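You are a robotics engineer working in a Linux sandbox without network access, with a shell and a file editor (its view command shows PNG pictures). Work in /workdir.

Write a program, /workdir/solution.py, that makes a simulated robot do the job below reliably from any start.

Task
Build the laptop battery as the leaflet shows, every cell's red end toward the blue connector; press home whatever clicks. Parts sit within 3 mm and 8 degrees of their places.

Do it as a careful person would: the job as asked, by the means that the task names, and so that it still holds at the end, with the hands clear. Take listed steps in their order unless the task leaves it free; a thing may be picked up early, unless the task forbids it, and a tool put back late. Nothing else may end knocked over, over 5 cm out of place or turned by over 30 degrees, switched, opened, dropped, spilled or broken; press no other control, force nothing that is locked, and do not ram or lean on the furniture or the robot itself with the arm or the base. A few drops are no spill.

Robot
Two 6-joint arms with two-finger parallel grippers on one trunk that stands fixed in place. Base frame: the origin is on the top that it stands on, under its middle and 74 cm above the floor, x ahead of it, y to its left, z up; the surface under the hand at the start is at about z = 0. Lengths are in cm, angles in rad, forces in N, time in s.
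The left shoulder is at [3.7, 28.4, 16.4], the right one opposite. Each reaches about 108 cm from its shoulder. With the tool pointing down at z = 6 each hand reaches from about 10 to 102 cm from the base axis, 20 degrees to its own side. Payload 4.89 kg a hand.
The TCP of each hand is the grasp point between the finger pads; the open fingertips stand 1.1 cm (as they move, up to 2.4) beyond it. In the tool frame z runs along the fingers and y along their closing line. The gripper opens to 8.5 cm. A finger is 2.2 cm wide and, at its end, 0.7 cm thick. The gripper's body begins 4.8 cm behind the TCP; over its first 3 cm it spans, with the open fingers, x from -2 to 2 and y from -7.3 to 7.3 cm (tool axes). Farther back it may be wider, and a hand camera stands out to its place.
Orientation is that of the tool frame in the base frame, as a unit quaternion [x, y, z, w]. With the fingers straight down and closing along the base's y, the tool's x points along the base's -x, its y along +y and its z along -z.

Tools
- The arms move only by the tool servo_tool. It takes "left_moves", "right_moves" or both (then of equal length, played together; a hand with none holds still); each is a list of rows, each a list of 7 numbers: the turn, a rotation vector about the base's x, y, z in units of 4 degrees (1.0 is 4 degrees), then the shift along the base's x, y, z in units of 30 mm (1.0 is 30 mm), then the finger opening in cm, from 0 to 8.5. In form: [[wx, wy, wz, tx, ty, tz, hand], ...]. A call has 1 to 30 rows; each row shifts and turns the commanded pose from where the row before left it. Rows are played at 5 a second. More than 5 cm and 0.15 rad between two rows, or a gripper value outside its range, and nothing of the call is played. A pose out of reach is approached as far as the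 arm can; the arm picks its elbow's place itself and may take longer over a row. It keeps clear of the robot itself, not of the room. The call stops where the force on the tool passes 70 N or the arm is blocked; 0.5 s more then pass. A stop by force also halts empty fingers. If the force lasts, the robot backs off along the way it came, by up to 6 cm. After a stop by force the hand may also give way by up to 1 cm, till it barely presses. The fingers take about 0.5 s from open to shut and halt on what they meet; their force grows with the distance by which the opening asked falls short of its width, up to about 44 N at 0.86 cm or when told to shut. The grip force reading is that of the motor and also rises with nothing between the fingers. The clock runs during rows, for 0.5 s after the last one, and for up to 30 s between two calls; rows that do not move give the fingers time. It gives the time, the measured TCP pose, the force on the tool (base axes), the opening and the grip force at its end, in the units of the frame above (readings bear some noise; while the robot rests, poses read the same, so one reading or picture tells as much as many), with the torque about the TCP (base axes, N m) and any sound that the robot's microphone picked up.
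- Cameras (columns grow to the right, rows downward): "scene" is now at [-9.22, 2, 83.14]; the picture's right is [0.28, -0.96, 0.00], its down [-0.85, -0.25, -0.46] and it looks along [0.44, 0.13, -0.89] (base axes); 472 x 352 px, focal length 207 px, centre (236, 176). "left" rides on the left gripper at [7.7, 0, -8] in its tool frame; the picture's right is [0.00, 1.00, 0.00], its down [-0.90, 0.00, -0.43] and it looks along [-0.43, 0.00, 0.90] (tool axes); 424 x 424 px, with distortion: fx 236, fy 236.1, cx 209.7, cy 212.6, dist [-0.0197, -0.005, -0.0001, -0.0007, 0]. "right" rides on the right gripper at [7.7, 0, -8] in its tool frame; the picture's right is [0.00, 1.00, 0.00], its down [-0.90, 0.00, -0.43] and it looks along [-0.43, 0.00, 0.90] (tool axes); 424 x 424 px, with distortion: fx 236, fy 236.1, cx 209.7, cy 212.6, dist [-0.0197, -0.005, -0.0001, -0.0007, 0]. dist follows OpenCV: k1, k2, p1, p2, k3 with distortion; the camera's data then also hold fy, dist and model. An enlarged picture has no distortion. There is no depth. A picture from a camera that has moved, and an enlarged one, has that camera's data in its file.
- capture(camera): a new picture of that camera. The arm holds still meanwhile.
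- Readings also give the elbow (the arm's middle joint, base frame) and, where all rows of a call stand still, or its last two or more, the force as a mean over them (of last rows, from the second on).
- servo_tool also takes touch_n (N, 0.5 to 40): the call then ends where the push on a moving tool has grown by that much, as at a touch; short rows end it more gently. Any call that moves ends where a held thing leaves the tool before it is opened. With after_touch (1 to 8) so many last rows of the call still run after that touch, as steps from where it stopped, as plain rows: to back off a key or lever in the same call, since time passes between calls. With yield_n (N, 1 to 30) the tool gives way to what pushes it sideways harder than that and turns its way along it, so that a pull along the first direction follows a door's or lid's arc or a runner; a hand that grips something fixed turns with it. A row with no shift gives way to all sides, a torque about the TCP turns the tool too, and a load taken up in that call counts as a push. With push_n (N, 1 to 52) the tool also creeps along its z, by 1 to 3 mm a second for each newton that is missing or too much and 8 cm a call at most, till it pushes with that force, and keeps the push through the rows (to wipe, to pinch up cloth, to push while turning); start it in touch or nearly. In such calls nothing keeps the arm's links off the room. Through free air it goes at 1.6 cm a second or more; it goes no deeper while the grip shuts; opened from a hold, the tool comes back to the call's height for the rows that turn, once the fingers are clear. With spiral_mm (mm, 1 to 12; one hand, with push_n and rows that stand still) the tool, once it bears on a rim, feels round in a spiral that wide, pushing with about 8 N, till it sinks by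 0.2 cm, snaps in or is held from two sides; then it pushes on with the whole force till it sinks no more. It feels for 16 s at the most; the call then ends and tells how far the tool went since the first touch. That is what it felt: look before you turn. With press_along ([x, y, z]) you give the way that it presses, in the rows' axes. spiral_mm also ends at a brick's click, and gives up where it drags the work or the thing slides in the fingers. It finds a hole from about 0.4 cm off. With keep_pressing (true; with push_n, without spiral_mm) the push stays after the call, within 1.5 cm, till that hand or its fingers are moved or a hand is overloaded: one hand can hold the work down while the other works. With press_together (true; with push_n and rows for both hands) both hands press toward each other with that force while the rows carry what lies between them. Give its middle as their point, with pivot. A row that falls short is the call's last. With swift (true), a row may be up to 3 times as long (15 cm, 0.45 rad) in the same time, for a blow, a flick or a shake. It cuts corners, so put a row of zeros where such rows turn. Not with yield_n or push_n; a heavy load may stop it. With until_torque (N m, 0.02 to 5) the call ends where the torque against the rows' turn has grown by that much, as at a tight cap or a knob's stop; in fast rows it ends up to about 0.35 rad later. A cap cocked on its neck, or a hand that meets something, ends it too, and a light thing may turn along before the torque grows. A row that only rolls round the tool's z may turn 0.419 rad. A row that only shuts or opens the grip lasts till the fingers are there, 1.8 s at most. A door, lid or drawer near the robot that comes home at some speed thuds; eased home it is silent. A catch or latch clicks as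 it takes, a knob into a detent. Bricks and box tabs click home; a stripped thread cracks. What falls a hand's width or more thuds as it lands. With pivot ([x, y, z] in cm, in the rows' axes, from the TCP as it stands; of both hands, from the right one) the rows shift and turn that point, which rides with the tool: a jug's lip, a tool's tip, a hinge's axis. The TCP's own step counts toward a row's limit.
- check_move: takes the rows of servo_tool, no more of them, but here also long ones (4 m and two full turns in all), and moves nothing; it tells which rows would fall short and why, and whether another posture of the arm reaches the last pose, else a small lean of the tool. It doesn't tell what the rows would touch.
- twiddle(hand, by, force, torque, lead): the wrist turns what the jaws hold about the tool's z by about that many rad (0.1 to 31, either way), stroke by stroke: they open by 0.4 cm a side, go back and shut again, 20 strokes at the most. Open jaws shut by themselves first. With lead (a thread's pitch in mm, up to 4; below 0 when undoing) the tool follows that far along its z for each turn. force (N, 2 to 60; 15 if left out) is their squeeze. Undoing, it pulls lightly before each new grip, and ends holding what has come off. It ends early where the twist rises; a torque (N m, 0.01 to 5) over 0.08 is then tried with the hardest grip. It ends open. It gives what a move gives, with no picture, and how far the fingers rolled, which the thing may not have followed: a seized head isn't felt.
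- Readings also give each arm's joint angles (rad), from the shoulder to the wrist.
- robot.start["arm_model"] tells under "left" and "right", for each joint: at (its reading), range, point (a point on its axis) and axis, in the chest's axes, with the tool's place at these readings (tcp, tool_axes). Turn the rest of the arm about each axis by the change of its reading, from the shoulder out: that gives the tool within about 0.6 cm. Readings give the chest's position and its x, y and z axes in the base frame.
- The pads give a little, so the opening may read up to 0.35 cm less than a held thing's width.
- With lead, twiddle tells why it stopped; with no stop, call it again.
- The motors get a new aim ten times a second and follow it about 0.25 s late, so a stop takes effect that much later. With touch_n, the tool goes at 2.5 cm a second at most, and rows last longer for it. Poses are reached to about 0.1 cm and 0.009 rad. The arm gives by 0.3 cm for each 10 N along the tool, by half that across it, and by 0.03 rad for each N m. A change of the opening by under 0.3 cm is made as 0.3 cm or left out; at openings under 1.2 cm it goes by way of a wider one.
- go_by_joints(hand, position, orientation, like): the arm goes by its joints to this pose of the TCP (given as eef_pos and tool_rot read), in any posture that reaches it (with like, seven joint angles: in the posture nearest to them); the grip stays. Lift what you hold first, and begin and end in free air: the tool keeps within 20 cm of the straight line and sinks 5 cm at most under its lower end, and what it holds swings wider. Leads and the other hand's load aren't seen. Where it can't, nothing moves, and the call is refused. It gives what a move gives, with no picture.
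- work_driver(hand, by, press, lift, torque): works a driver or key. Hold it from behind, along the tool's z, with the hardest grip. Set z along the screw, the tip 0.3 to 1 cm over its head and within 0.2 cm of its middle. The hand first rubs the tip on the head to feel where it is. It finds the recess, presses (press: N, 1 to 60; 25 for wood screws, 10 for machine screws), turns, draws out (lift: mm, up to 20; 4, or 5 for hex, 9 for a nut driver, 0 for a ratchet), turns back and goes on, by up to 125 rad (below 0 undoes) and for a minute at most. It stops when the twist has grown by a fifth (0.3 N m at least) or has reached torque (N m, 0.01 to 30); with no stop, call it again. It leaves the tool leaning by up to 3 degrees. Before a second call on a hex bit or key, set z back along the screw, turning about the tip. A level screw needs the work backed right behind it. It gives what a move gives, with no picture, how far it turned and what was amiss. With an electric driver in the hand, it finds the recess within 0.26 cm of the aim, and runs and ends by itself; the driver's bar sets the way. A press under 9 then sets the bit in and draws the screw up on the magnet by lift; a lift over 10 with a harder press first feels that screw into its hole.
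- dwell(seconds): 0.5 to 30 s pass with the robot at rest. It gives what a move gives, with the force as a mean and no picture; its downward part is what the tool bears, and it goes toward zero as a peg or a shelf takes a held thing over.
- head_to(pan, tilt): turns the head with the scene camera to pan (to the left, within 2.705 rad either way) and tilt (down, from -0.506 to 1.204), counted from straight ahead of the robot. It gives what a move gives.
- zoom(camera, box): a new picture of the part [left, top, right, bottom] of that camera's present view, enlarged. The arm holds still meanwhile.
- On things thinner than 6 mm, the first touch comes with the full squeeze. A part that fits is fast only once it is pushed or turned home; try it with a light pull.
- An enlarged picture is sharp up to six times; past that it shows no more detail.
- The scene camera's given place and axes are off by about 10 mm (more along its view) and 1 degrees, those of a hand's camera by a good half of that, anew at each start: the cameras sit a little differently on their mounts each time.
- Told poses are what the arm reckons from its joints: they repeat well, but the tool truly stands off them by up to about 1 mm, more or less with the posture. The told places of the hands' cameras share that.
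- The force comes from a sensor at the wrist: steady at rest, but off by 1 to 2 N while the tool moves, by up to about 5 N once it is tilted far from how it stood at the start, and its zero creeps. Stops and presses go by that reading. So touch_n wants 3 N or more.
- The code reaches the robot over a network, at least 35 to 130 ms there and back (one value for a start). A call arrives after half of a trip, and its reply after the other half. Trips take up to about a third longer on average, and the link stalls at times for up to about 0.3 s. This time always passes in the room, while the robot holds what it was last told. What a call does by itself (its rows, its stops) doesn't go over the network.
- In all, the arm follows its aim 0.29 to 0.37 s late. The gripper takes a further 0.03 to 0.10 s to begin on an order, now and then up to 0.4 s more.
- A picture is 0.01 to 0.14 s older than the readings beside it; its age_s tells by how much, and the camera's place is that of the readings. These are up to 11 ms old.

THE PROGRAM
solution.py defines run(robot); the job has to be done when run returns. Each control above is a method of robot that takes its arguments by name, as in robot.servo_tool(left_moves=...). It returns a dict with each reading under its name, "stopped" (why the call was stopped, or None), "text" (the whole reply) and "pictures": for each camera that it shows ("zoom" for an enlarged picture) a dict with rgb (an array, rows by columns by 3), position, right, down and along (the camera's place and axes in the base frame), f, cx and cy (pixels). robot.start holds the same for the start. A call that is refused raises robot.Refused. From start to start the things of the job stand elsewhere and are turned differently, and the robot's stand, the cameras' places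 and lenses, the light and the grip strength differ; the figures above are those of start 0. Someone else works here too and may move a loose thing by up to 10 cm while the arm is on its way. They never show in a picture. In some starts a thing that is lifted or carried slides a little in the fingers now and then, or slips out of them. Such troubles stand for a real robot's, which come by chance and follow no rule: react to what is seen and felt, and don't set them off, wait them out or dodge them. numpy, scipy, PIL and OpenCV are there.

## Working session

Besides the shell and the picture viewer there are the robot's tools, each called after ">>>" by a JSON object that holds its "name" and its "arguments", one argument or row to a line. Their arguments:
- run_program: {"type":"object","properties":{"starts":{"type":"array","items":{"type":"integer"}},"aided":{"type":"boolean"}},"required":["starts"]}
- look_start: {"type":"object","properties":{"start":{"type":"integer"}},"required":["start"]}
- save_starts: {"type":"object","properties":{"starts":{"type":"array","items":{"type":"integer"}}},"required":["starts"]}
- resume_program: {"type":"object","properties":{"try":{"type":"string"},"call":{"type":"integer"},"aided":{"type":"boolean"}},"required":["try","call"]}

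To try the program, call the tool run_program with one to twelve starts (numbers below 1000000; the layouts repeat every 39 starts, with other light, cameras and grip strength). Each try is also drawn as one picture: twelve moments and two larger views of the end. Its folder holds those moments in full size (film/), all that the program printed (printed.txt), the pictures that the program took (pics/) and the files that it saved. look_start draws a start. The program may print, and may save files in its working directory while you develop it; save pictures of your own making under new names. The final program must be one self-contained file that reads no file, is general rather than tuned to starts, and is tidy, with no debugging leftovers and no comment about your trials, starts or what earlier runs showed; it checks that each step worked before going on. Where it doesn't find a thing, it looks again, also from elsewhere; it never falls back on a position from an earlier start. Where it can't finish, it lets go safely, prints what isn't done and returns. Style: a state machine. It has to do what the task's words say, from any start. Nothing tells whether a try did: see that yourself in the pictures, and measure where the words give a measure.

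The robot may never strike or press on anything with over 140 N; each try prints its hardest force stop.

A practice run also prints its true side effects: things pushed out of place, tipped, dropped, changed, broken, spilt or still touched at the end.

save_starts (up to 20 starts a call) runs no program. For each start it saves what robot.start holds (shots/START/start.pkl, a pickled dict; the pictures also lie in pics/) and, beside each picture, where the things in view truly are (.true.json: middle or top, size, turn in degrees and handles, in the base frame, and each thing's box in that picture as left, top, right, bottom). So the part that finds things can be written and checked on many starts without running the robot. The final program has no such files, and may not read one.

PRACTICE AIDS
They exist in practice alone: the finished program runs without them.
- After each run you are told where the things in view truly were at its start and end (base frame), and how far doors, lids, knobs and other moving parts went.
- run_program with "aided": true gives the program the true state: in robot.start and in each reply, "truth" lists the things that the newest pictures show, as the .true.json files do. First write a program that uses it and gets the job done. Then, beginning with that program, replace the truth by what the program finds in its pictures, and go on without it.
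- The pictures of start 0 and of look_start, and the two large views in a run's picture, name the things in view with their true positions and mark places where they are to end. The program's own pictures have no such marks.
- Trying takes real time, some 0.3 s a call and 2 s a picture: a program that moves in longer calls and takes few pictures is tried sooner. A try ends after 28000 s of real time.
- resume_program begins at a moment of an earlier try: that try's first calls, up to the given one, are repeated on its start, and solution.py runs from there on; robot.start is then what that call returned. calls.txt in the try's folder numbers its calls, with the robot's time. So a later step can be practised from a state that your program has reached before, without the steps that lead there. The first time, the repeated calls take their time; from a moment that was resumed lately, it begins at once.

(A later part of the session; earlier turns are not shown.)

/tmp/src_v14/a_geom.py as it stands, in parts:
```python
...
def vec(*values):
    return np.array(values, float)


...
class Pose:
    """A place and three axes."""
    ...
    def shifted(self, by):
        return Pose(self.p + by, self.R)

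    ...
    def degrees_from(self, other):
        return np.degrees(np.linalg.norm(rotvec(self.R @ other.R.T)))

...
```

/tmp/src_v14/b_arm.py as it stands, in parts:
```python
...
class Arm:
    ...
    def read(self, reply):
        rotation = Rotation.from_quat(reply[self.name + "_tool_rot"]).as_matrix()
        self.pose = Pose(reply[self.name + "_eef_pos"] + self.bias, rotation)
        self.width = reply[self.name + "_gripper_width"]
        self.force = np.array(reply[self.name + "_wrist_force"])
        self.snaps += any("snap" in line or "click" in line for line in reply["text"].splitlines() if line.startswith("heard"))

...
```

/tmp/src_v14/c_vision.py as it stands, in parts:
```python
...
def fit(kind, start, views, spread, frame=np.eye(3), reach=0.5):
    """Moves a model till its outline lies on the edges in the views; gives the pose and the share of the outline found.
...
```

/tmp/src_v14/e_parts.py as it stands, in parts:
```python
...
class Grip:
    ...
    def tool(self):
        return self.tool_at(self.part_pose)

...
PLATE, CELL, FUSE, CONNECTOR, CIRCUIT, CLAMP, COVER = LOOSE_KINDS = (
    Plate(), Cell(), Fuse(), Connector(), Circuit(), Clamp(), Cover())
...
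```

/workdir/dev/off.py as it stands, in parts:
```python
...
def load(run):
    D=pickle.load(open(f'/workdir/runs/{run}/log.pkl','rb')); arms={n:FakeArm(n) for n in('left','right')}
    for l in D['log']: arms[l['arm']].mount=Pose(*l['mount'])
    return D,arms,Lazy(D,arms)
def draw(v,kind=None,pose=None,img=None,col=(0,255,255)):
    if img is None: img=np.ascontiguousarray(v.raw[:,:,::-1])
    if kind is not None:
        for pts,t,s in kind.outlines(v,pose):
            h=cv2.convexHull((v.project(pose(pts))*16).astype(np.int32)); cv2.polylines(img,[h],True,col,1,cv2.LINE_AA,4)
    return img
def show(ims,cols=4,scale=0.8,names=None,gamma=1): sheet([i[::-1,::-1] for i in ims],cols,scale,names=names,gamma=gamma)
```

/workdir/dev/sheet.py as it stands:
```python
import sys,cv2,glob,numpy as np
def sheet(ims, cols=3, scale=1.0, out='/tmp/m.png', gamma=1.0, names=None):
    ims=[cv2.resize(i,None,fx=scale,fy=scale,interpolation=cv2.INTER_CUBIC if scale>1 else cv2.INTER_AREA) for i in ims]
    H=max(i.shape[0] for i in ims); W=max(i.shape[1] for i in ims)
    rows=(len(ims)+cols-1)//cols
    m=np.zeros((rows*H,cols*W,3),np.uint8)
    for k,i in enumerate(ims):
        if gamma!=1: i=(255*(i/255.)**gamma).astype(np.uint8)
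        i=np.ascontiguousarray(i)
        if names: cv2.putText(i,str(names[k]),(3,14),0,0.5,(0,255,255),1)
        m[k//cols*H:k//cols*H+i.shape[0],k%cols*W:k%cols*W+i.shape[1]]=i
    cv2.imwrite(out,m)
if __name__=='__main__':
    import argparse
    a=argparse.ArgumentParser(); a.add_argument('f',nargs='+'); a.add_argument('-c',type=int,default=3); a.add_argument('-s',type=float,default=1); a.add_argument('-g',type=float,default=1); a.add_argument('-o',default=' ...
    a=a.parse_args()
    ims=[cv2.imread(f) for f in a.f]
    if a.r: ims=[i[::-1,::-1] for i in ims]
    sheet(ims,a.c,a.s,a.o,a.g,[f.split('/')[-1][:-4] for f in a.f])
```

```bash
cd /workdir && for r in runs/065_* runs/070_*; do echo "== $r"; awk '/upper shell \[/{f=1} f' $r/trace.txt | grep "feel (8\|TILT\|FINAL [0-3] \|FINAL 12\|FINAL 16" | sed -e 's/touch left \[[^]]*\]//' -e 's/insert upper shell//' | cut -c1-150; done > /tmp/cov.txt; wc /tmp/cov.txt; head -230 /tmp/cov.txt
```

```text
  322  4388 21844 /tmp/cov.txt
== runs/065_start289
   feel (8,)  F [-0.9  0.6  2.4] w 5.62  in shell [-0.01  0.01  1.07] turn [-0.08  0.08  0.11]
   feel (8,)  F [-1.   0.5  2.1] w 5.62  in shell [-0.05 -0.03  1.04] turn [ 0.   -0.16  0.11]
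   feel (8,)  F [-1.6  0.1  2. ] w 5.62  in shell [-0.01  0.07  0.12] turn [-0.08  0.41  0.11]
   FINAL 0 contact plate [-0.03 -0.05  0.  ] 1.0 0
   FINAL 1 contact plate [ 0.01 -0.05  0.  ] -1.0 0
   FINAL 2 contact plate [-0.04 -0.05  0.  ] 0.0 0
   FINAL 3 contact plate [-0.   -0.05  0.  ] 1.0 0
   FINAL 12 protection board [ 0.08 -0.06 -0.05] 0.0 0
   FINAL 16 upper shell [-0.02  0.   -0.05] 0.0 0
== runs/065_start290
   TILT 1 5 -> 1 off -0.07 y -89.0  call 930 tool [0.03 0.07 4.53] F [-0.1 -0.2  1.5] 
   TILT B 0 -> 4 off 0.18 y -90.0  call 930 tool [0.03 0.07 4.53] F [-0.1 -0.2  1.5] 
   feel (8,)  F [-0.1 -0.2  1.5] w 5.59  in shell [0.01 0.07 1.08] turn [-0.08 -0.24 -0.15]
   TILT B 4 -> 1 off 0.08 y -90.0  call 931 tool [ 0.03 -0.03  4.53] F [-0.3  0.4  0.4] 
   feel (8,)  F [-0.1  0.1  0.6] w 5.59  in shell [ 0.   -0.03  1.07] turn [0.   0.   0.18]
   feel (8,)  F [-0.2  0.2  0.8] w 5.59  in shell [0.   0.03 0.14] turn [-0.08  0.24  0.18]
   FINAL 0 contact plate [-0.02  0.05  0.  ] 0.0 0
   FINAL 1 contact plate [ 0.01 -0.05  0.  ] 1.0 0
   FINAL 2 contact plate [ 0.05 -0.05  0.  ] 1.0 0
   FINAL 3 contact plate [-0.01 -0.05  0.  ] 1.0 0
   FINAL 12 protection board [-0.01 -0.06 -0.05] 0.0 0
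   FINAL 16 upper shell [-0.02  0.   -0.05] 0.0 0
== runs/065_start291
   feel (8,)  F [ 0.   0.1 -0.3] w 5.61  in shell [-0.03  0.01  0.11] turn [0.08 0.24 0.11]
   FINAL 0 contact plate [-0.03  0.05  0.  ] 0.0 0
   FINAL 1 contact plate [ 0.01 -0.05  0.  ] -1.0 0
   FINAL 2 contact plate [-0.04 -0.05  0.  ] -1.0 0
   FINAL 3 contact plate [-0.    0.05  0.  ] 0.0 0
   FINAL 12 protection board [-0.01  0.03 -0.05] 0.0 0
   FINAL 16 upper shell [-0.02  0.   -0.05] 0.0 0
== runs/065_start292
   TILT 3 0 -> 3 off 0.13 y -90.0  call 916 tool [-0.09  0.03  4.15] F [-0.8  0.8  1.6] 
   feel (8,)  F [-0.8  0.8  1.6] w 5.6  in shell [-0.    0.03  0.52] turn [-0.89  0.08 -0.3 ]
   TILT 3 3 -> 0 off 0.13 y -90.0  call 918 tool [-0.02 -0.04  5.65] F [-1.1  0.3 -0.6] 
   TILT B 0 -> 3 off 0.11 y -90.0  call 921 tool [-0.15 -0.02  4.76] F [-0.4 -0.1  1.9] 
   feel (8,)  F [-0.4 -0.1  1.9] w 5.6  in shell [-0.09 -0.01  1.13] turn [ 0.08 -0.08 -0.22]
   TILT B 3 -> 1 off 0.01 y -90.0  call 922 tool [-0.11 -0.09  4.79] F [-0.4  0.3  1.7] 
   feel (8,)  F [-0.3  0.1  1.5] w 5.6  in shell [0.07 0.02 0.82] turn [-0.81  0.65  0.19]
   TILT 1 0 -> 5 off 0.05 y -90.0  call 933 tool [-0.26  0.03  4.54] F [-0.8 -0.3  2.1] 
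   feel (8,)  F [-0.8 -0.3  2.1] w 5.6  in shell [-0.21  0.03  0.91] turn [0.24 0.08 0.19]
   TILT 1 5 -> 2 off 0.15 y -90.0  call 934 tool [-0.15  0.06  4.59] F [-0.9  0.   1.1] 
   TILT 1 2 -> 0 off 0.15 y -90.0  call 935 tool [0.07 0.03 5.59] F [-0.6  0.2 -0.7] 
   feel (8,)  F [-0.9  0.3 -0.4] w 5.6  in shell [-0.01 -0.03  0.98] turn [ 0.24 -0.4  -0.06]
   TILT B 1 -> 5 off 0.11 y -90.0  call 943 tool [-0.12  0.    4.78] F [-0.4 -0.2  1.2] 
   feel (8,)  F [-0.4 -0.2  1.2] w 5.6  in shell [-0.05 -0.01  1.15] turn [-0.24  0.24 -0.22]
   TILT B 5 -> 2 off 0.01 y -90.0  call 944 tool [-0.11 -0.12  4.78] F [ 0.  -0.5  0.3] 
   TILT B 2 -> 0 off 0.01 y -90.0  call 945 tool [-0.1  -0.01  5.59] F [ 0.2 -0.4 -0.5] 
   feel (8,)  F [-0.2  0.5  1.1] w 5.6  in shell [-0.13  0.08  0.94] turn [-0.16  0.32  0.27]
   feel (8,)  F [-1.9 -0.4  1.3] w 5.6  in shell [0.07 0.01 0.09] turn [ 0.41 -0.4  -0.3 ]
   FINAL 0 contact plate [-0.03 -0.05  0.  ] 0.0 0
   FINAL 1 contact plate [ 0.11 -0.05  0.  ] 0.0 0
   FINAL 2 contact plate [0.05 0.05 0.  ] 0.0 0
   FINAL 3 contact plate [0.1  0.05 0.  ] 0.0 0
   FINAL 12 protection board [-0.01 -0.06 -0.05] 0.0 0
   FINAL 16 upper shell [-0.02  0.   -0.05] 0.0 0
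== runs/065_start293
   feel (8,)  F [ 2.3 -0.3  2. ] w 5.6  in shell [-0.08  0.    0.98] turn [-0.16  0.32 -0.34]
   TILT 1 0 -> 2 off 0.14 y -89.0  call 974 tool [0.02 0.03 4.51] F [2.  0.1 1.1] 
   TILT 3 0 -> 2 off 0.22 y -90.0  call 974 tool [0.02 0.03 4.51] F [2.  0.1 1.1] 
   TILT 1 2 -> 0 off 0.14 y -89.0  call 975 tool [ 0.06 -0.09  5.52] F [ 1.8  0.  -0.3] 
   TILT 3 2 -> 0 off 0.12 y -90.0  call 975 tool [ 0.06 -0.09  5.52] F [ 1.8  0.  -0.3] 
   feel (8,)  F [ 2.5 -0.4  2.5] w 5.6  in shell [-0.01  0.01  0.57] turn [-0.49  0.16  0.07]
   feel (8,)  F [2.  0.2 1.4] w 5.6  in shell [-0.07  0.1   0.98] turn [ 1.62 -0.16  0.15]
   feel (8,)  F [1.8 0.  2.5] w 5.6  in shell [-0.05 -0.01  0.63] turn [ 0.89  0.24 -0.66]
   feel (8,)  F [ 1.3 -0.1  1.6] w 5.6  in shell [0.03 0.02 0.12] turn [-0.49 -0.32 -0.18]
   FINAL 0 contact plate [-0.02  0.05  0.  ] 0.0 0
   FINAL 1 contact plate [0.01 0.05 0.  ] 1.0 0
   FINAL 2 contact plate [0.05 0.05 0.  ] -1.0 0
   FINAL 3 contact plate [0.1  0.05 0.  ] 0.0 0
   FINAL 12 protection board [-0.01  0.03  0.05] 0.0 0
   FINAL 16 upper shell [-0.02  0.   -0.05] 0.0 0
== runs/065_start294
   TILT 1 0 -> 2 off -0.05 y -90.0  call 1010 tool [-0.05  0.08  4.48] F [0.  0.6 0.8] 
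   feel (8,)  F [0.  0.6 0.8] w 5.6  in shell [-0.03  0.08  0.99] turn [-0.4   0.24  0.26]
   TILT 3 0 -> 4 off 0.03 y -90.0  call 1011 tool [0.07 0.09 4.5 ] F [ 0.2  0.5 -0.3] 
   TILT 1 2 -> 0 off -0.05 y -90.0  call 1012 tool [ 0.12 -0.11  5.47] F [ 0.2  0.4 -1.3] 
   TILT 3 4 -> 0 off -0.07 y -90.0  call 1012 tool [ 0.12 -0.11  5.47] F [ 0.2  0.4 -1.3] 
   TILT 3 0 -> 2 off 0.03 y -90.0  call 1015 tool [-0.02  0.01  4.13] F [0.4 0.3 0.2] 
   feel (8,)  F [0.4 0.3 0.2] w 5.6  in shell [0.   0.01 0.64] turn [-0.49  0.16  0.1 ]
   TILT 3 2 -> 0 off -0.07 y -90.0  call 1017 tool [-0.04  0.04  5.46] F [ 0.   0.4 -1.6] 
   TILT 0 0 -> 2 off -0.19 y -90.0  call 1018 tool [-0.07  0.07  4.47] F [-0.4  0.5  1.5] 
   feel (8,)  F [-0.4  0.5  1.5] w 5.6  in shell [-0.1   0.07  0.98] turn [1.22 0.24 0.18]
   TILT 0 2 -> 4 off -0.19 y -90.0  call 1019 tool [-0.05 -0.05  4.57] F [0.2 0.5 1.8] 
   TILT 0 4 -> 0 off -0.09 y -90.0  call 1020 tool [ 0.   -0.05  5.5 ] F [ 0.1  0.7 -1.5] 
   TILT 3 0 -> 2 off 0.03 y -90.0  call 1024 tool [-0.03  0.    4.06] F [-0.1  0.5  1.5] 
   feel (8,)  F [-0.1  0.5  1.5] w 5.6  in shell [-0.01 -0.01  0.57] turn [-0.4   0.57  0.1 ]
   TILT 3 2 -> 0 off 0.03 y -90.0  call 1026 tool [ 0.   -0.03  5.47] F [ 0.   0.7 -1.3] 
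   TILT 0 0 -> 4 off -0.19 y -90.0  call 1031 tool [0.01 0.11 4.47] F [0.  0.4 1.3] 
   feel (8,)  F [0.  0.4 1.3] w 5.6  in shell [-0.02  0.12  0.98] turn [ 1.38 -0.08  0.26]
   TILT 0 4 -> 1 off -0.09 y -90.0  call 1032 tool [0.09 0.   4.55] F [-0.2  0.2  2. ] 
   feel (8,)  F [-0.3 -0.8  1. ] w 5.6  in shell [-0.07  0.02  0.22] turn [ 0.73 -0.24 -0.14]
   feel (8,)  F [0.3 0.6 1. ] w 5.6  in shell [-0.2  -0.11  1.24] turn [-0.08 -0.24  0.1 ]
   feel (8,)  F [ 0.  -1.1  0.4] w 5.6  in shell [-0.08 -0.01  0.23] turn [ 0.65 -0.    0.1 ]
   TILT B 0 -> 2 off -0.04 y -90.0  call 1052 tool [-0.2  -0.15  4.72] F [0.3 0.6 1.4] 
   feel (8,)  F [0.3 0.6 1.4] w 5.6  in shell [-0.19 -0.15  1.23] turn [ 0.08 -0.08 -0.22]
   TILT B 2 -> 0 off -0.04 y -90.0  call 1053 tool [-0.18 -0.19  4.76] F [0.2 0.7 1.7] 
   feel (8,)  F [-0.3  0.7  1.2] w 5.6  in shell [-0.13  0.01  0.66] turn [ 0.41  0.4  -0.22]
   TILT 0 1 -> 3 off -0.19 y -90.0  call 1056 tool [-0.18  0.02  4.27] F [-0.3  0.7  1.9] 
   TILT 0 3 -> 0 off -0.09 y -90.0  call 1057 tool [ 0.01 -0.07  5.5 ] F [-0.1  0.6 -1.4] 
   feel (8,)  F [0.3 0.5 1.3] w 5.6  in shell [ 0.05 -0.1   0.13] turn [-0.65 -0.32  0.1 ]
   FINAL 0 contact plate [-0.03 -0.05  0.  ] 0.0 0
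   FINAL 1 contact plate [ 0.01 -0.05  0.  ] -1.0 0
   FINAL 2 contact plate [-0.05 -0.05  0.  ] 0.0 0
   FINAL 3 contact plate [-0.01 -0.05  0.  ] 0.0 0
   FINAL 12 protection board [ 0.08  0.04 -0.05] 0.0 0
   FINAL 16 upper shell [-0.02  0.   -0.05] 0.0 0
== runs/065_start295
   TILT 3 0 -> 2 off -0.02 y -90.0  call 1073 tool [-0.06  0.03  4.22] F [0.5 0.3 2. ] 
   feel (8,)  F [0.5 0.3 2. ] w 5.6  in shell [-0.03  0.02  0.55] turn [-0.81  0.16  0.04]
   TILT 3 2 -> 0 off -0.02 y -90.0  call 1075 tool [ 0.02 -0.06  5.64] F [ 0.6 -0.1 -0.7] 
   feel (8,)  F [ 1.   0.2 -0.2] w 5.6  in shell [-0.01 -0.1   0.95] turn [ 0.81 -0.32 -0.12]
   TILT 2 0 -> 2 off -0.06 y -91.0  call 1079 tool [0.02 0.08 4.54] F [ 0.1 -0.1  1.6] 
   feel (8,)  F [ 0.1 -0.1  1.6] w 5.6  in shell [0.03 0.07 0.87] turn [-0.32  0.32  0.28]
   TILT 2 2 -> 0 off -0.06 y -91.0  call 1081 tool [-0.06  0.03  5.65] F [ 0.4 -0.6 -0.5] 
   TILT 0 0 -> 4 off -0.04 y -92.0  call 1082 tool [-0.1   0.01  4.37] F [0.6 0.  1.6] 
   feel (8,)  F [0.6 0.  1.6] w 5.6  in shell [-0.13  0.01  0.7 ] turn [ 0.89 -0.08 -0.12]
   TILT 0 4 -> 0 off -0.04 y -92.0  call 1084 tool [0.09 0.06 5.65] F [ 0.3 -0.1 -1. ] 
   feel (8,)  F [-0.3 -0.2  1.1] w 5.6  in shell [ 0.07 -0.01  0.1 ] turn [-0.4  -0.24  0.2 ]
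   FINAL 0 contact plate [-0.03 -0.05  0.  ] -1.0 0
   FINAL 1 contact plate [0.01 0.05 0.  ] 0.0 2
   FINAL 2 contact plate [-0.05  0.05  0.  ] -1.0 0
   FINAL 3 contact plate [-0.01 -0.05  0.  ] 0.0 0
   FINAL 12 protection board [ 0.08 -0.06 -0.05] 0.0 0
   FINAL 16 upper shell [-0.02  0.   -0.05] 0.0 0
== runs/065_start296
   feel (8,)  F [0.1 0.5 1.2] w 5.6  in shell [0.   0.04 0.16] turn [ 0.16  0.   -0.08]
   FINAL 0 contact plate [0.08 0.05 0.  ] 0.0 3
   FINAL 1 contact plate [ 0.01 -0.05  0.  ] 2.0 0
   FINAL 2 contact plate [0.05 0.05 0.  ] 0.0 0
   FINAL 3 contact plate [0.1  0.05 0.  ] 0.0 0
   FINAL 12 protection board [-0.01  0.03  0.05] 0.0 0
   FINAL 16 upper shell [-0.02  0.   -0.05] 0.0 0
== runs/065_start297
   feel (8,)  F [ 0.7 -0.1  2.2] w 5.59  in shell [-0.09  0.07  0.96] turn [ 0.73  0.24 -0.24]
   TILT 3 2 -> 0 off -0.05 y -91.0  call 948 tool [-0.18  0.07  4.5 ] F [ 0.6 -0.4  1.5] 
   TILT B 0 -> 3 off 0.04 y 90.0  call 952 tool [-0.11 -0.    4.63] F [1.  0.  2.1] 
   feel (8,)  F [1.  0.  2.1] w 5.59  in shell [-0.02  0.    1.13] turn [ 0.   -0.16 -0.32]
   TILT B 3 -> 0 off 0.04 y 90.0  call 954 tool [-0.06  0.02  5.47] F [ 0.6 -0.4 -0.1] 
   feel (8,)  F [1.4 0.1 1.5] w 5.59  in shell [-0.03  0.15  1.04] turn [ 0.   -0.16 -0.24]
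   feel (8,)  F [ 1.1 -0.7  1.4] w 5.59  in shell [-0.09  0.02  0.17] turn [-0.08  0.08 -0.08]
   FINAL 0 contact plate [-0.03 -0.05  0.  ] 1.0 0
   FINAL 1 contact plate [ 0.01 -0.05  0.  ] 0.0 0
   FINAL 2 contact plate [ 0.05 -0.05  0.  ] 1.0 0
   FINAL 3 contact plate [-0.01  0.05  0.  ] -1.0 0
   FINAL 12 protection board [-0.01 -0.06 -0.05] 0.0 0
   FINAL 16 upper shell [-0.02  0.   -0.05] 0.0 0
== runs/065_start298
   feel (8,)  F [ 0.3 -1.3  0.8] w 5.6  in shell [-0.02  0.05  0.17] turn [0.08 0.24 0.3 ]
   FINAL 0 contact plate [-0.12 -0.05  0.  ] 0.0 0
   FINAL 1 contact plate [0.01 0.05 0.  ] 1.0 0
   FINAL 2 contact plate [0.05 0.05 0.  ] 1.0 0
   FINAL 3 contact plate [-0.    0.05  0.  ] 0.0 0
   FINAL 12 protection board [-0.01  0.04 -0.05] 0.0 0
   FINAL 16 upper shell [-0.02  0.   -0.05] 0.0 0
== runs/065_start299
   TILT 0 0 -> 4 off -0.14 y -90.0  call 943 tool [-0.1   0.07  4.16] F [-0.1  1.   1.2] 
   feel (8,)  F [-0.1  1.   1.2] w 5.61  in shell [-0.09  0.06  0.65] turn [1.3  0.32 0.17]
   TILT 0 4 -> 2 off -0.04 y -90.0  call 944 tool [-0.02 -0.04  4.23] F [-0.2  1.2  2.3] 
   TILT 0 2 -> 0 off -0.04 y -90.0  call 945 tool [ 0.09 -0.15  5.51] F [ 0.   1.5 -1. ] 
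   feel (8,)  F [-0.4  1.3  1. ] w 5.61  in shell [-0.03 -0.    0.14] turn [-0.32  0.    0.09]
   FINAL 0 contact plate [-0.03 -0.05  0.  ] 0.0 0
   FINAL 1 contact plate [-0.08 -0.05  0.  ] 0.0 0
   FINAL 2 contact plate [-0.05 -0.05  0.  ] 0.0 0
   FINAL 3 contact plate [0.1  0.05 0.  ] 0.0 0
   FINAL 12 protection board [-0.01 -0.06 -0.05] 0.0 0
   FINAL 16 upper shell [-0.02  0.   -0.05] 0.0 0
== runs/065_start300
   feel (8,)  F [-1.3  0.4  1. ] w 5.59  in shell [-0.05  0.09  0.2 ] turn [ 0.16 -0.    0.38]
   FINAL 0 contact plate [-0.03  0.05  0.  ] 0.0 0
   FINAL 1 contact plate [0.01 0.05 0.  ] 0.0 0
   FINAL 2 contact plate [0.05 0.05 0.  ] 0.0 0
   FINAL 3 contact plate [-0.   -0.05  0.  ] 1.0 0
   FINAL 12 protection board [-0.01 -0.06 -0.05] 0.0 0
   FINAL 16 upper shell [-0.02  0.   -0.05] 0.0 0
== runs/070_start108
   feel (8,)  F [ 0.5 -1.1  2. ] w 5.59  in shell [-0.07  0.07  1.  ] turn [-0.08  0.24 -0.2 ]
   TILT 2 0 -> 2 off 0.07 y -90.0  call 1139 tool [0.09 0.08 4.65] F [-0.1 -1.8  1.2] 
   TILT 2 2 -> 0 off 0.07 y -90.0  call 1140 tool [ 0.07 -0.06  5.58] F [ 0.1 -1.3  0.5] 
   TILT B 0 -> 2 off 0.04 y -90.0  call 1141 tool [ 0.1  -0.02  4.74] F [-0.7 -1.2  1.9] 
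   feel (8,)  F [-0.7 -1.2  1.9] w 5.59  in shell [ 0.05 -0.    1.09] turn [-0.08 -0.57 -0.2 ]
   TILT B 2 -> 0 off 0.04 y -90.0  call 1143 tool [ 0.14 -0.01  5.63] F [-0.5 -1.4  0.2] 
   feel (8,)  F [-0.1 -1.5  2.3] w 5.59  in shell [-0.07  0.06  1.  ] turn [-0.    0.65  0.28]
   feel (8,)  F [-0.2 -1.6  2.6] w 5.59  in shell [-0.04  0.02  0.97] turn [-0.08 -0.08  0.28]
   feel (8,)  F [ 0.2 -2.2  3.1] w 5.59  in shell [0.02 0.01 0.55] turn [ 1.13  0.   -0.2 ]
   TILT B 0 -> 5 off 0.04 y -90.0  call 1164 tool [-0.02  0.01  4.77] F [-0.2 -1.5  3.3] 
   feel (8,)  F [-0.2 -1.5  3.3] w 5.59  in shell [-0.07  0.01  1.12] turn [-0.24 -0.24  0.36]
   TILT B 5 -> 2 off 0.04 y -90.0  call 1165 tool [ 0.01 -0.11  4.82] F [-0.4 -1.6  2.2] 
   TILT B 2 -> 0 off 0.04 y -90.0  call 1166 tool [-0.   -0.08  5.63] F [-0.4 -1.   0.4] 
   feel (8,)  F [-0.2 -1.9  1.8] w 5.59  in shell [-0.12  0.05  0.69] turn [ 0.65  0.49 -0.36]
   feel (8,)  F [-0.4 -1.1  2.4] w 5.59  in shell [ 0.02 -0.    0.17] turn [-0.73 -0.24 -0.04]
   FINAL 0 contact plate [-0.02 -0.05  0.  ] 0.0 0
   FINAL 1 contact plate [0.01 0.05 0.  ] -1.0 0
   FINAL 2 contact plate [-0.05 -0.05  0.  ] 0.0 0
   FINAL 3 contact plate [ 0.1  -0.05  0.  ] 0.0 0
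   FINAL 12 protection board [-0.01  0.03 -0.05] 0.0 0
   FINAL 16 upper shell [-0.02  0.   -0.05] 0.0 0
== runs/070_start67
   feel (8,)  F [-0.1  0.4  2.7] w 5.6  in shell [-0.02 -0.01  0.13] turn [0.16 0.16 0.39]
   FINAL 0 contact plate [-0.03  0.05  0.  ] 1.0 0
   FINAL 1 contact plate [0.01 0.05 0.  ] 2.0 0
   FINAL 2 contact plate [-0.05  0.05  0.  ] -1.0 0
   FINAL 3 contact plate [-0.01  0.05  0.  ] -1.0 0
   FINAL 12 protection board [-0.01  0.04 -0.05] 0.0 0
   FINAL 16 upper shell [-0.02  0.   -0.05] 0.0 0
== runs/070_start68
   feel (8,)  F [-0.3  1.   2.1] w 5.6  in shell [-0.06  0.    0.13] turn [0.16 0.16 0.13]
   FINAL 0 contact plate [0.08 0.05 0.  ] 0.0 0
   FINAL 1 contact plate [0.01 0.05 0.  ] 0.0 0
   FINAL 2 contact plate [0.05 0.05 0.  ] -1.0 0
   FINAL 3 contact plate [-0.    0.05  0.  ] -1.0 0
   FINAL 12 protection board [ 0.08  0.03 -0.05] 0.0 0
   FINAL 16 upper shell [-0.02  0.   -0.05] 0.0 0
== runs/070_start69
   feel (8,)  F [-0.4 -0.1  1.2] w 5.59  in shell [0.02 0.04 0.15] turn [-0.08 -0.08 -0.27]
   FINAL 0 contact plate [-0.02  0.05  0.  ] 0.0 0
   FINAL 1 contact plate [-0.08 -0.05  0.  ] -1.0 0
   FINAL 2 contact plate [-0.05 -0.05  0.  ] 0.0 0
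   FINAL 3 contact plate [-0.01 -0.05  0.  ] 0.0 0
   FINAL 12 protection board [ 0.08  0.04 -0.05] 0.0 0
   FINAL 16 upper shell [-0.02  0.   -0.05] 0.0 0
== runs/070_start70
   feel (8,)  F [1.6 0.3 0.8] w 5.61  in shell [-0.02 -0.05  0.17] turn [0.32 0.16 0.28]
   FINAL 0 contact plate [-0.03  0.05  0.  ] 1.0 0
   FINAL 1 contact plate [0.01 0.05 0.  ] 1.0 0
   FINAL 2 contact plate [0.05 0.05 0.  ] 0.0 0
   FINAL 3 contact plate [-0.01  0.05  0.  ] -1.0 0
   FINAL 12 protection board [-0.01  0.04 -0.05] 0.0 0
   FINAL 16 upper shell [-0.02  0.   -0.05] 0.0 0
== runs/070_start71
```

```bash
cd /workdir && grep -H "TILT.*upper shell" runs/0[4-7]*/trace.txt | awk '$6>=6' | grep -v "straighten\|inspect" | cut -c1-200; cat src/b_arm.py
```

```text
runs/070_start77/trace.txt:   TILT 0 0 -> 8 off -0.08 y -90.0 insert upper shell call 1024 tool [ 0.08 -0.03  3.7 ] F [0.2 0.7 1.2] 


# ---------------------------------------------------------------- the arms

class Trouble(Exception):
    """A step did not work out; the state machine decides what comes next."""


CAMERA = Pose((7.7, 0, -8), turn(Y, -25.5) @ turn(UP, 90))
OPEN = 8.5
PAD_HALF = 1.1
UPPER_ARM, FOREARM, WRIST_LINK, WRIST_TO_TCP, WRIST_OFFSET = 42.5, 39.2, 10.0, 24.2, 13.35
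FOLDED, SPAN, ROLL_RANGE = 17.5, 92, 169
TRAVEL_HEIGHT = 9.5
PALM = (((-2, 2), (-6.5, 6.5), (-7.8, -5.2)), ((-3.8, 3.8), (-4.3, 4.3), (-14, -7.8)),
        ((4, 9.6), (-2.6, 2.6), (-11.5, -7.3)), ((-5.6, -3.8), (-2.6, 2.6), (-12, -7.4)))
FINGER_BOXES = 8
# The head camera's mast between the arms: its foot, the block on that, and the pole.
MAST = [Solid(Pose((0, 0, 4), turn(Y, 90)), (8, 11.2, 11.2), cylinder=True), Solid(Pose((-1, 0, 9)), (17, 5.6, 3)),
        Solid(Pose((-7.6, 0, 40), turn(Y, 77.5)), (62, 4.8, 4.8), cylinder=True)]


def fingertip(opening):
    """How far the fingertips stand beyond the TCP."""
    return np.sqrt(32.66 - (opening / 2 - 0.53) ** 2) - 3.32


def hand_boxes(opening):
    """The fingers and then the rest of the hand as boxes, each given by its ranges along the tool's axes."""
    tip, face = fingertip(opening), opening / 2
    finger = np.array([((-PAD_HALF, PAD_HALF), (face, face + 0.68), (tip - 3.7, tip)),
                       ((-0.75, 0.75), (face + 0.68, face + 1.35), (tip - 3.2, tip - 0.6)),
                       ((-1.4, 1.4), (face + 0.3, face + 2.2), (tip - 4.8, tip - 3.2)),
                       ((-1.7, 1.7), (face + 0.3, face + 3.2), (tip - 7, tip - 4.8))])
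    return np.vstack([finger, finger * [[1], [-1], [1]], PALM])


def hand_solids(tool, opening):
    return [Solid(tool @ Pose(box.mean(axis=1)), np.ptp(box, axis=1)) for box in hand_boxes(opening)]


@lru_cache(maxsize=None)
def hand_points(opening):
    return np.vstack([skin(box, np.clip(np.ptp(box, axis=1).min() / 2, 0.35, 1.2)) for box in hand_boxes(opening)])


class Arm:
    """One arm with its gripper and its camera."""

    def __init__(self, robot, name):
        self.robot, self.name = robot, name
        self.side = 1 if name == "left" else -1
        self.base = np.add(robot.start["chest position"], robot.start["arm_model"][name]["point"][0])
        self.lens = robot.start["pictures"][name]
        self.mount, self.white, self.calibrated = Pose((0, 0, 0)), None, False
        self.offset = np.zeros(3)   # from this arm's pictures to the frame that both arms share
        self.bias = np.zeros(3)     # from its pose readings to that frame
        self.felt = np.zeros(3)     # the share of that which only a touch has shown
        self.snaps = 0
        self.jams = []              # the poses in which it has been blocked
        self.station = None         # the name of the place where it waits
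        self.grip = None            # how it holds a part
        self.read(robot.start)
        self.aim, self.opening = self.pose, OPEN
        told = (self.pose @ CAMERA).local(self.lens["position"])
        self.camera = CAMERA @ Pose(told * (np.abs(told) > 0.25))   # its told place on the hand, but for the readings' noise
        self.align(self.lens)

    @property
    def load(self):
        """Points of the held part, in the tool's frame."""
        return None if self.grip is None else self.grip.held(self.grip.kind.points)

    @property
    def part_pose(self):
        return self.pose @ self.grip.held

    # readings

    def read(self, reply):
        rotation = Rotation.from_quat(reply[self.name + "_tool_rot"]).as_matrix()
        self.pose = Pose(reply[self.name + "_eef_pos"] + self.bias, rotation)
        self.width = reply[self.name + "_gripper_width"]
        self.force = np.array(reply[self.name + "_wrist_force"])
        self.snaps += any("snap" in line or "click" in line for line in reply["text"].splitlines() if line.startswith("heard"))

    def align(self, picture):
        """Brings the pose readings into line with the place that a picture tells for the camera."""
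        self.correct(picture["position"] + self.offset + self.felt - self.pose(self.camera.p))

    def trim(self, change):
        """Corrects the pose readings for good, by what a touch has shown."""
        self.felt = self.felt + change
        self.correct(change)

    def correct(self, change):
        self.bias, self.pose, self.aim = self.bias + change, self.pose.shifted(change), self.aim.shifted(change)

    # kinematics

    def wrist(self, p, z):
        """The wrist's middle, the way that the arm points, and the way from the forearm's end to the wrist."""
        middle = p - WRIST_TO_TCP * z
        out = (middle - self.base)[:2]
        pan = np.arctan2(out[1], out[0]) + self.side * np.arcsin(min(1, WRIST_OFFSET / np.linalg.norm(out)))
        ahead = vec(np.cos(pan), np.sin(pan), 0)
        return middle, ahead, unit(np.cross(z, np.cross(UP, ahead)))

    def roll(self, pose):
        z, x = pose.R[:, 2], -pose.R[:, 0]
        link = self.wrist(pose.p, z)[2]
        return np.degrees(np.arctan2(np.cross(x, link) @ z, link @ x))

    def posed(self, p, z, roll):
        return Pose(p, axes(-turn(-z, roll) @ self.wrist(p, z)[2], z))

    def forearm_end(self, pose):
        """How far out from the shoulder, and how far up, the forearm ends."""
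        middle, ahead, link = self.wrist(pose.p, pose.R[:, 2])
        joint = middle - WRIST_LINK * link - self.base
        return joint @ ahead, joint[2]

    def elbow_room(self, pose):
        """How much farther the wrist is from the shoulder than where the arm folds onto itself."""
        return np.hypot(*self.forearm_end(pose)) - FOLDED

    def links(self, pose):
        """Middles of balls of 5 cm radius that fill the wrist and the forearm; None if the pose is beyond reach."""
        z = pose.R[:, 2]
        middle, ahead, link = self.wrist(pose.p, z)
        joint, (out, up) = middle - WRIST_LINK * link, self.forearm_end(pose)
        span = np.hypot(out, up)
        if not 10 < span < UPPER_ARM + FOREARM - 0.7 or np.linalg.norm((middle - self.base)[:2]) < 20:
            return None
        lift = np.arctan2(up, out) + np.arccos((span ** 2 + UPPER_ARM ** 2 - FOREARM ** 2) / (2 * span * UPPER_ARM))
        elbow = self.base + UPPER_ARM * (np.cos(lift) * ahead + np.sin(lift) * UP)
        spine = [pose.p - 16 * z, middle, middle - 4 * z, middle + 3 * link, joint - 4 * link, joint,
                 self.base + out * ahead + up * UP, elbow]
        return np.vstack([np.linspace(a, b, 4) for a, b in zip(spine, spine[1:])])

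    def clearance(self, pose, opening, solids, load=None):
        """The least distance from the hand, its load and the arm to the solids; negative if the pose won't do."""
        balls = self.links(pose)
        if balls is None:
            return -9.0
        hand = hand_points(round(opening, 1))
        points = pose(hand if load is None else np.vstack([hand, load]))
        least = min(9.0, self.elbow_room(pose), (ROLL_RANGE - abs(self.roll(pose))) / 2)
        for solid in solids:
            least = min(least, solid.distance(balls).min() - 5)
            if solid.distance(pose.p)[0] < 20:
                least = min(least, solid.distance(points).min())
        return least

    def sweep(self, a, b, step=4.0, swing=7.5):
        """Poses from a to b, with the wrist rolling the way that its range allows."""
        roll_a, roll_b = self.roll(a), self.roll(b)
        count = int(np.ceil(max(a.cm_from(b) / step, a.degrees_from(b) / swing, 1e-6)))
        plain = a.degrees_from(b) < 20 and abs(roll_b - roll_a) < 180
        rotation = rotvec(b.R @ a.R.T)
        while True:
            poses = []
            for t in np.arange(1, count + 1) / count:
                p = a.p + (b.p - a.p) * t
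                if plain:
                    poses.append(Pose(p, Rotation.from_rotvec(rotation * t).as_matrix() @ a.R))
                else:
                    z = unit(a.R[:, 2] * (1 - t) + b.R[:, 2] * t)
                    poses.append(self.posed(p, z, roll_a + (roll_b - roll_a) * t))
            widest = max(p.degrees_from(q) for p, q in zip([a] + poses, poses))
            if widest <= swing + 0.3:
                return poses
            count = int(np.ceil(count * widest / swing))

    def trail(self, start, stops, **pace):
        return [p for a, b in zip([start] + stops, stops) for p in self.sweep(a, b, **pace)]

    def rows(self, poses, opening):
        return [[float(v) for v in (*np.degrees(rotvec(b.R @ a.R.T)) / 4, *(b.p - a.p) / 3, opening)]
                for a, b in zip([self.aim] + poses, poses)]

    # planning

    def reaches(self, stops):
        """Asks the robot whether it can pass through these poses."""
        for step in (2.5, 4, 6, 9, 14, 22, 40):
            poses = self.trail(self.aim, stops, step=step, swing=3 * step)
            if len(poses) <= 30:
                break
        try:
            reply = self.robot.check_move(**{self.name + "_moves": self.rows(poses[:30], self.opening)})
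        except self.robot.Refused:
            return False
        return "every row is in reach" in reply["text"]

    def route(self, goal, solids, opening=OPEN, then=(), ways=()):
        """Stops on a free way to goal, from where the arm can also go on through the poses of then; or None.

        The given ways are tried before the arm's own.
        """
        start, load = self.aim, self.load
        opening = opening if self.grip is None else self.grip.width
        margin = min(1.0, *(self.clearance(end, opening, solids, load) for end in (start, goal))) - 0.05
        if self.links(goal) is None:
            return None
        refusals = 0
        for stops in chain(ways, self.ways(goal, lambda pose: self.clearance(pose, opening, solids, load))):
            stops = [b for a, b in zip([start] + stops, stops) if a.cm_from(b) > 0.01 or a.degrees_from(b) > 0.1] or [goal]
            poses = self.trail(start, stops, step=2.0, swing=10)
            room = (self.clearance(p, opening, solids, load) - self.berth(p, start, goal, margin) for p in poses)
            jammed = any(p.cm_from(jam) < 2 and p.degrees_from(jam) < 12 for p, jam in product(poses, self.jams))
            if not jammed and all(r >= 0 for r in room):
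                if self.reaches(stops + list(then)):
                    return stops
                refusals += 1
                if refusals > 1 + len(ways):
                    break
        return None

    def ways(self, goal, room):
        """Lists of stops that may lead to goal, the plainest first; room tells how free a pose is."""
        start = self.aim
        height = max(TRAVEL_HEIGHT, min(start.p[2], goal.p[2]))

        def lifted(*poses):
            return [pose.raised(max(0, height - pose.p[2])) for pose in poses]

        def abreast(*poses):
            return [pose.shifted(vec(np.clip(pose.p[0], 30, 36) - pose.p[0], 0, 3)) for pose in poses]

        risen, over = lifted(start, goal)
        middle = self.posed(vec(31, (start.p[1] + goal.p[1]) / 2, max(height, 18)), -UP, (self.roll(start) + self.roll(goal)) / 2)
        yield from ([goal], [risen, over, goal], [risen, middle, over, goal], [risen, *abreast(risen, over), over, goal],
                    [risen, middle, goal], [middle, goal])
        for wide in (5, 9):
            leave, enter = (max((pose.shifted(vec(0, aside, 1)) for aside in (0, wide, -wide)), key=room) for pose in (start, goal))
            risen, over = lifted(leave, enter)
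            yield [leave, risen, *abreast(risen, over), over, enter, goal]

    @staticmethod
    def berth(pose, start, goal, at_ends):
        """The room to leave round the arm: more in mid-way, where it is fast and cuts corners."""
        away = min(np.linalg.norm((pose.p - end.p)[:2]) for end in (start, goal))
        return min(1.4, at_ends + 0.2 * away)

    # moving

    def play(self, poses, **options):
        """Runs through the poses, one to a row; True if a touch ended it."""
        for first in range(0, len(poses), 30):
            batch = poses[first:first + 30]
            reply = self.robot.servo_tool(**{self.name + "_moves": self.rows(batch, self.opening)}, **options)
            self.read(reply)
            self.station = None
            stopped = reply["stopped"]
            self.aim = self.pose if stopped else batch[-1]
            if not stopped:
                continue
            if "as much as was asked" in stopped:
                return True
            if "left the tool" in stopped:
                raise Trouble("the part slipped out of the fingers")
            if "blocked" in stopped:
                self.jams.append(self.pose)
            raise Trouble("the %s arm was stopped: %s" % (self.name, stopped))
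        return False

    def move(self, *stops, opening=None, step=4.0):
        """Goes through free air to the last stop and makes sure that it got there."""
        if opening is not None and self.grip is None:
            self.opening = opening
        goal = stops[-1]
        self.play(self.trail(self.aim, list(stops), step=step) + [goal])
        for attempt in range(5):
            if self.is_at(goal, 0.14, 0.7) or not self.is_at(goal, 4, 20) or np.linalg.norm(self.force) > 12:
                break
            if attempt % 2:
                self.aim = self.pose
            self.play(self.sweep(self.aim, goal, step=1.0) + [goal])
        if not self.is_at(goal, 0.3, 1.5):
            raise Trouble("the %s arm fell short" % self.name)

    def is_at(self, goal, cm, degrees):
        return self.pose.cm_from(goal) < cm and self.pose.degrees_from(goal) < degrees

    def settle(self):
        """Trims the last of the sideways error off the pose, for a close fit."""
        goal = self.aim
        for _ in range(4):
            error = (goal.p - self.pose.p) * (1, 1, 0)
            if np.linalg.norm(error) < 0.045:
                return
            self.play([goal.shifted(0.7 * error)])
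            self.aim = goal

    def feel(self, goal, force=4.0, step=0.12, fast_for=0.0):
        """Creeps straight to goal, the first stretch briskly; True if it met something on the way."""
        way = goal.p - self.aim.p
        fast_for = min(fast_for, np.linalg.norm(way) - 0.05)
        poses, start = [], self.aim
        if fast_for > 0:
            start = Pose(self.aim.p + unit(way) * fast_for, goal.R)
            poses = self.sweep(self.aim, start, step=0.45)
        return self.play(poses + self.sweep(start, goal, step=step) + [goal], touch_n=force)

    def push(self, most, lowest):
        """Presses down ever harder till a catch snaps, the force is reached or the TCP is as low as told, and eases off again.

        It gives way to the sides, so as not to drag the work along.
        """
        snaps, aims = self.snaps, [self.aim]
        for _ in range(12):
            if self.snaps > snaps or self.force[2] > most - 2 or self.pose.p[2] < lowest:
                break
            self.play([self.aim.shifted(0.02 * self.force * (1, 1, 0)).raised(-min(0.25, 0.03 * (most - self.force[2])))])
            aims.append(self.aim)
        self.play(aims[::-1])

    def set_fingers(self, opening):
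        self.opening = min(OPEN, opening)
        self.play([self.aim] * 2)

    def has(self, grip):
        """Whether the fingers stand as far apart as they should in that grip."""
        return max(0.06, grip.narrowest - 0.38) < self.width < grip.width + 0.35

    def snap(self, target=None, field=None):
        """A picture, enlarged round target so that it spans field cm there."""
        box = [0.0, 0.0, 424.0, 424.0]
        if target is not None:
            x, y, depth = (self.pose @ self.camera @ self.mount).local(target)
            f = self.lens["f"]
            half = np.clip(f * field / 2 / depth, 35.5, 211)
            middle = np.clip(vec(self.lens["cx"] + f * x / depth, self.lens["cy"] + f * y / depth), half, 424 - half)
            box = [float(v) for v in (*(middle - half), *(middle + half))]
        picture = self.robot.zoom(camera=self.name, box=box)["pictures"]["zoom"]
        self.align(picture)
        return View(picture, self)
```

```bash
cd /workdir && sed -n 520,552p runs/070_start69/calls.txt | cut -c1-260; ls runs/070_start69 runs/070_start69/pics | head -30; cat dev/off.py
```

```text
520 643.4 s zoom
521 644.9 s servo_tool
522 647.4 s servo_tool
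523 648.8 s servo_tool
524 650.5 s servo_tool
525 651.8 s servo_tool
526 652.0 s check_move
527 656.4 s servo_tool
528 656.4 s zoom
529 658.6 s servo_tool
530 660.0 s servo_tool
531 660.1 s check_move
532 663.7 s servo_tool
533 664.8 s servo_tool
534 665.9 s servo_tool
535 666.0 s zoom
536 666.2 s check_move
537 668.1 s servo_tool
538 668.2 s zoom
539 669.5 s servo_tool
540 669.7 s check_move
541 675.0 s servo_tool
542 678.1 s servo_tool
543 679.2 s servo_tool
544 680.5 s servo_tool
545 682.1 s servo_tool
546 683.6 s servo_tool
547 683.8 s check_move
548 686.7 s servo_tool
549 686.9 s check_move
550 689.6 s servo_tool
551 689.7 s zoom
552 689.9 s check_move
runs/070_start69:
calls.txt
film
film.png
log.pkl
pics
printed.txt
solution.py
trace.txt

runs/070_start69/pics:
000_left.json
000_left.png
000_right.json
000_right.png
000_scene.json
000_scene.png
004_zoom.json
004_zoom.png
005_zoom.json
005_zoom.png
006_zoom.json
006_zoom.png
012_zoom.json
012_zoom.png
015_zoom.json
015_zoom.png
019_zoom.json
019_zoom.png
024_zoom.json
"""offline helpers: load logs as Views"""
import sys,pickle,glob
sys.path.insert(0,'/workdir/dev')
from sheet import sheet
for f in sorted(glob.glob('/workdir/src/*.py')): exec(compile(open(f).read(),f,'exec'))
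np.set_printoptions(precision=2,suppress=True,linewidth=220)
class FakeArm:
    def __init__(s,name): s.name=name; s.mount=Pose((0,0,0)); s.white=None; s.offset=np.zeros(3)
class Lazy:
    def __init__(s,D,arms): s.D,s.arms,s.c=D,arms,{}
    def __len__(s): return len(s.D['log'])
    def __getitem__(s,i):
        if isinstance(i,slice): return [s[j] for j in range(*i.indices(len(s)))]
        if i not in s.c:
            if len(s.c)>60: s.c.pop(next(iter(s.c)))
            l=s.D['log'][i]; a=s.arms[l['arm']]; a.pose=Pose(*l['tool']); a.width=l['width']; a.white=l['white']; a.offset=l.get('offset',np.zeros(3))
            v=View(l['pic'],a); v.tool=a.pose; v.tag=l['tag']; v.truth=l['truth']; v.target=l['target']; v.raw=l['pic']['rgb']; v.index=i; s.c[i]=v
        return s.c[i]
    def tagged(s,tag,arm=None): return [i for i,l in enumerate(s.D['log']) if l['tag']==tag and arm in(None,l['arm'])]
def load(run):
    D=pickle.load(open(f'/workdir/runs/{run}/log.pkl','rb')); arms={n:FakeArm(n) for n in('left','right')}
    for l in D['log']: arms[l['arm']].mount=Pose(*l['mount'])
    return D,arms,Lazy(D,arms)
def draw(v,kind=None,pose=None,img=None,col=(0,255,255)):
    if img is None: img=np.ascontiguousarray(v.raw[:,:,::-1])
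    if kind is not None:
        for pts,t,s in kind.outlines(v,pose):
            h=cv2.convexHull((v.project(pose(pts))*16).astype(np.int32)); cv2.polylines(img,[h],True,col,1,cv2.LINE_AA,4)
    return img
def show(ims,cols=4,scale=0.8,names=None,gamma=1): sheet([i[::-1,::-1] for i in ims],cols,scale,names=names,gamma=gamma)
```

```bash
cd /workdir && cat > /tmp/h1.py <<'E'
exec(open('/workdir/dev/off.py').read())
D,arms,V=load('070_start69')
f=D['fits'][350]; v=V[130]
start=Pose(*f['start']); print(start.p, v.tool.p, v.tool.R)
ims=[draw(V[129]),draw(v),draw(v,CELL,start),draw(v,CELL,Pose(*f['pose'])),draw(V[131]),draw(V[132])]
show(ims,3,1.0)
for dz in (0,0.4,0.8,1.2):
  for spread in (vec(0.03, 0.02, 0.4, 0.3, 3, 0.3),vec(0.3, 0.02, 0.4, 0.3, 8, 0.3)):
    p,s=fit(CELL,start.shifted(dz*v.tool.R[:,2]),[v],spread,v.tool.R,0.5); print(dz,s,(p.p-start.p)@v.tool.R,p.degrees_from(start))
for i in (130,131,132,133): print([ (t['centre'],t['yaw'],t['tilt'],t['size']) for t in V[i].truth if 'green batt' in t['name']])
E
python3 /tmp/h1.py
```

```text
[28.53  6.41  5.37] [28.53  5.63  7.6 ] [[-0.   -1.   -0.  ]
 [-0.98  0.    0.17]
 [-0.17  0.   -0.98]]
0 0.4220385977831528 [-0.03 -0.   -0.89] 7.390981049833566
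0 0.5861740964299659 [-0.43  0.01 -0.34] 3.566062524974048
0.4 0.542289908498489 [-0.03 -0.   -0.17] 17.3873514324009
0.4 0.6280877924468546 [-0.3   0.01  0.2 ] 14.986247663396657
0.8 0.06411956680611122 [0.   0.   0.72] 3.1691190333184145
0.8 0.6241607699537477 [-0.3   0.01  0.25] 15.694894393692863
1.2 0.11501783121854738 [ 0.   -0.    1.81] 2.467085597524958
1.2 0.08156612109507887 [0.29 0.   1.39] 2.7085388027673494
[([30.8, -0.5, 2.1], -90.0, 45, [6.5, 1.8, 1.8]), ([28.6, 6.0, 4.6], -92.0, 138, [6.5, 1.8, 1.8]), ([42.5, 37.8, 1.9], 109.0, 0, [6.5, 1.8, 1.8]), ([30.8, 13.3, 2.1], -90.0, 156, [6.5, 1.8, 1.8]), ([28.5, 13.2, 2.1], -90.0, 0, [6.5, 1.8, 1.8]), ([30.7, 6.3, 2.1], -90.0, 0, [6.5, 1.8, 1.8])]
[([42.5, 37.8, 1.9], 109.0, 0, [6.5, 1.8, 1.8]), ([30.8, 13.3, 2.1], -90.0, 157, [6.5, 1.8, 1.8]), ([28.5, 13.3, 2.1], -90.0, 0, [6.5, 1.8, 1.8]), ([30.7, 6.3, 2.1], -90.0, 0, [6.5, 1.8, 1.8])]
[([30.8, -0.5, 2.1], -90.0, 45, [6.5, 1.8, 1.8]), ([42.5, 37.8, 1.9], 109.0, 0, [6.5, 1.8, 1.8])]
[([42.5, 37.8, 1.9], 109.0, 0, [6.5, 1.8, 1.8]), ([30.8, 13.3, 2.1], -90.0, 157, [6.5, 1.8, 1.8]), ([28.5, 13.3, 2.1], -90.0, 0, [6.5, 1.8, 1.8]), ([30.7, 6.4, 2.1], -90.0, 0, [6.5, 1.8, 1.8])]
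```

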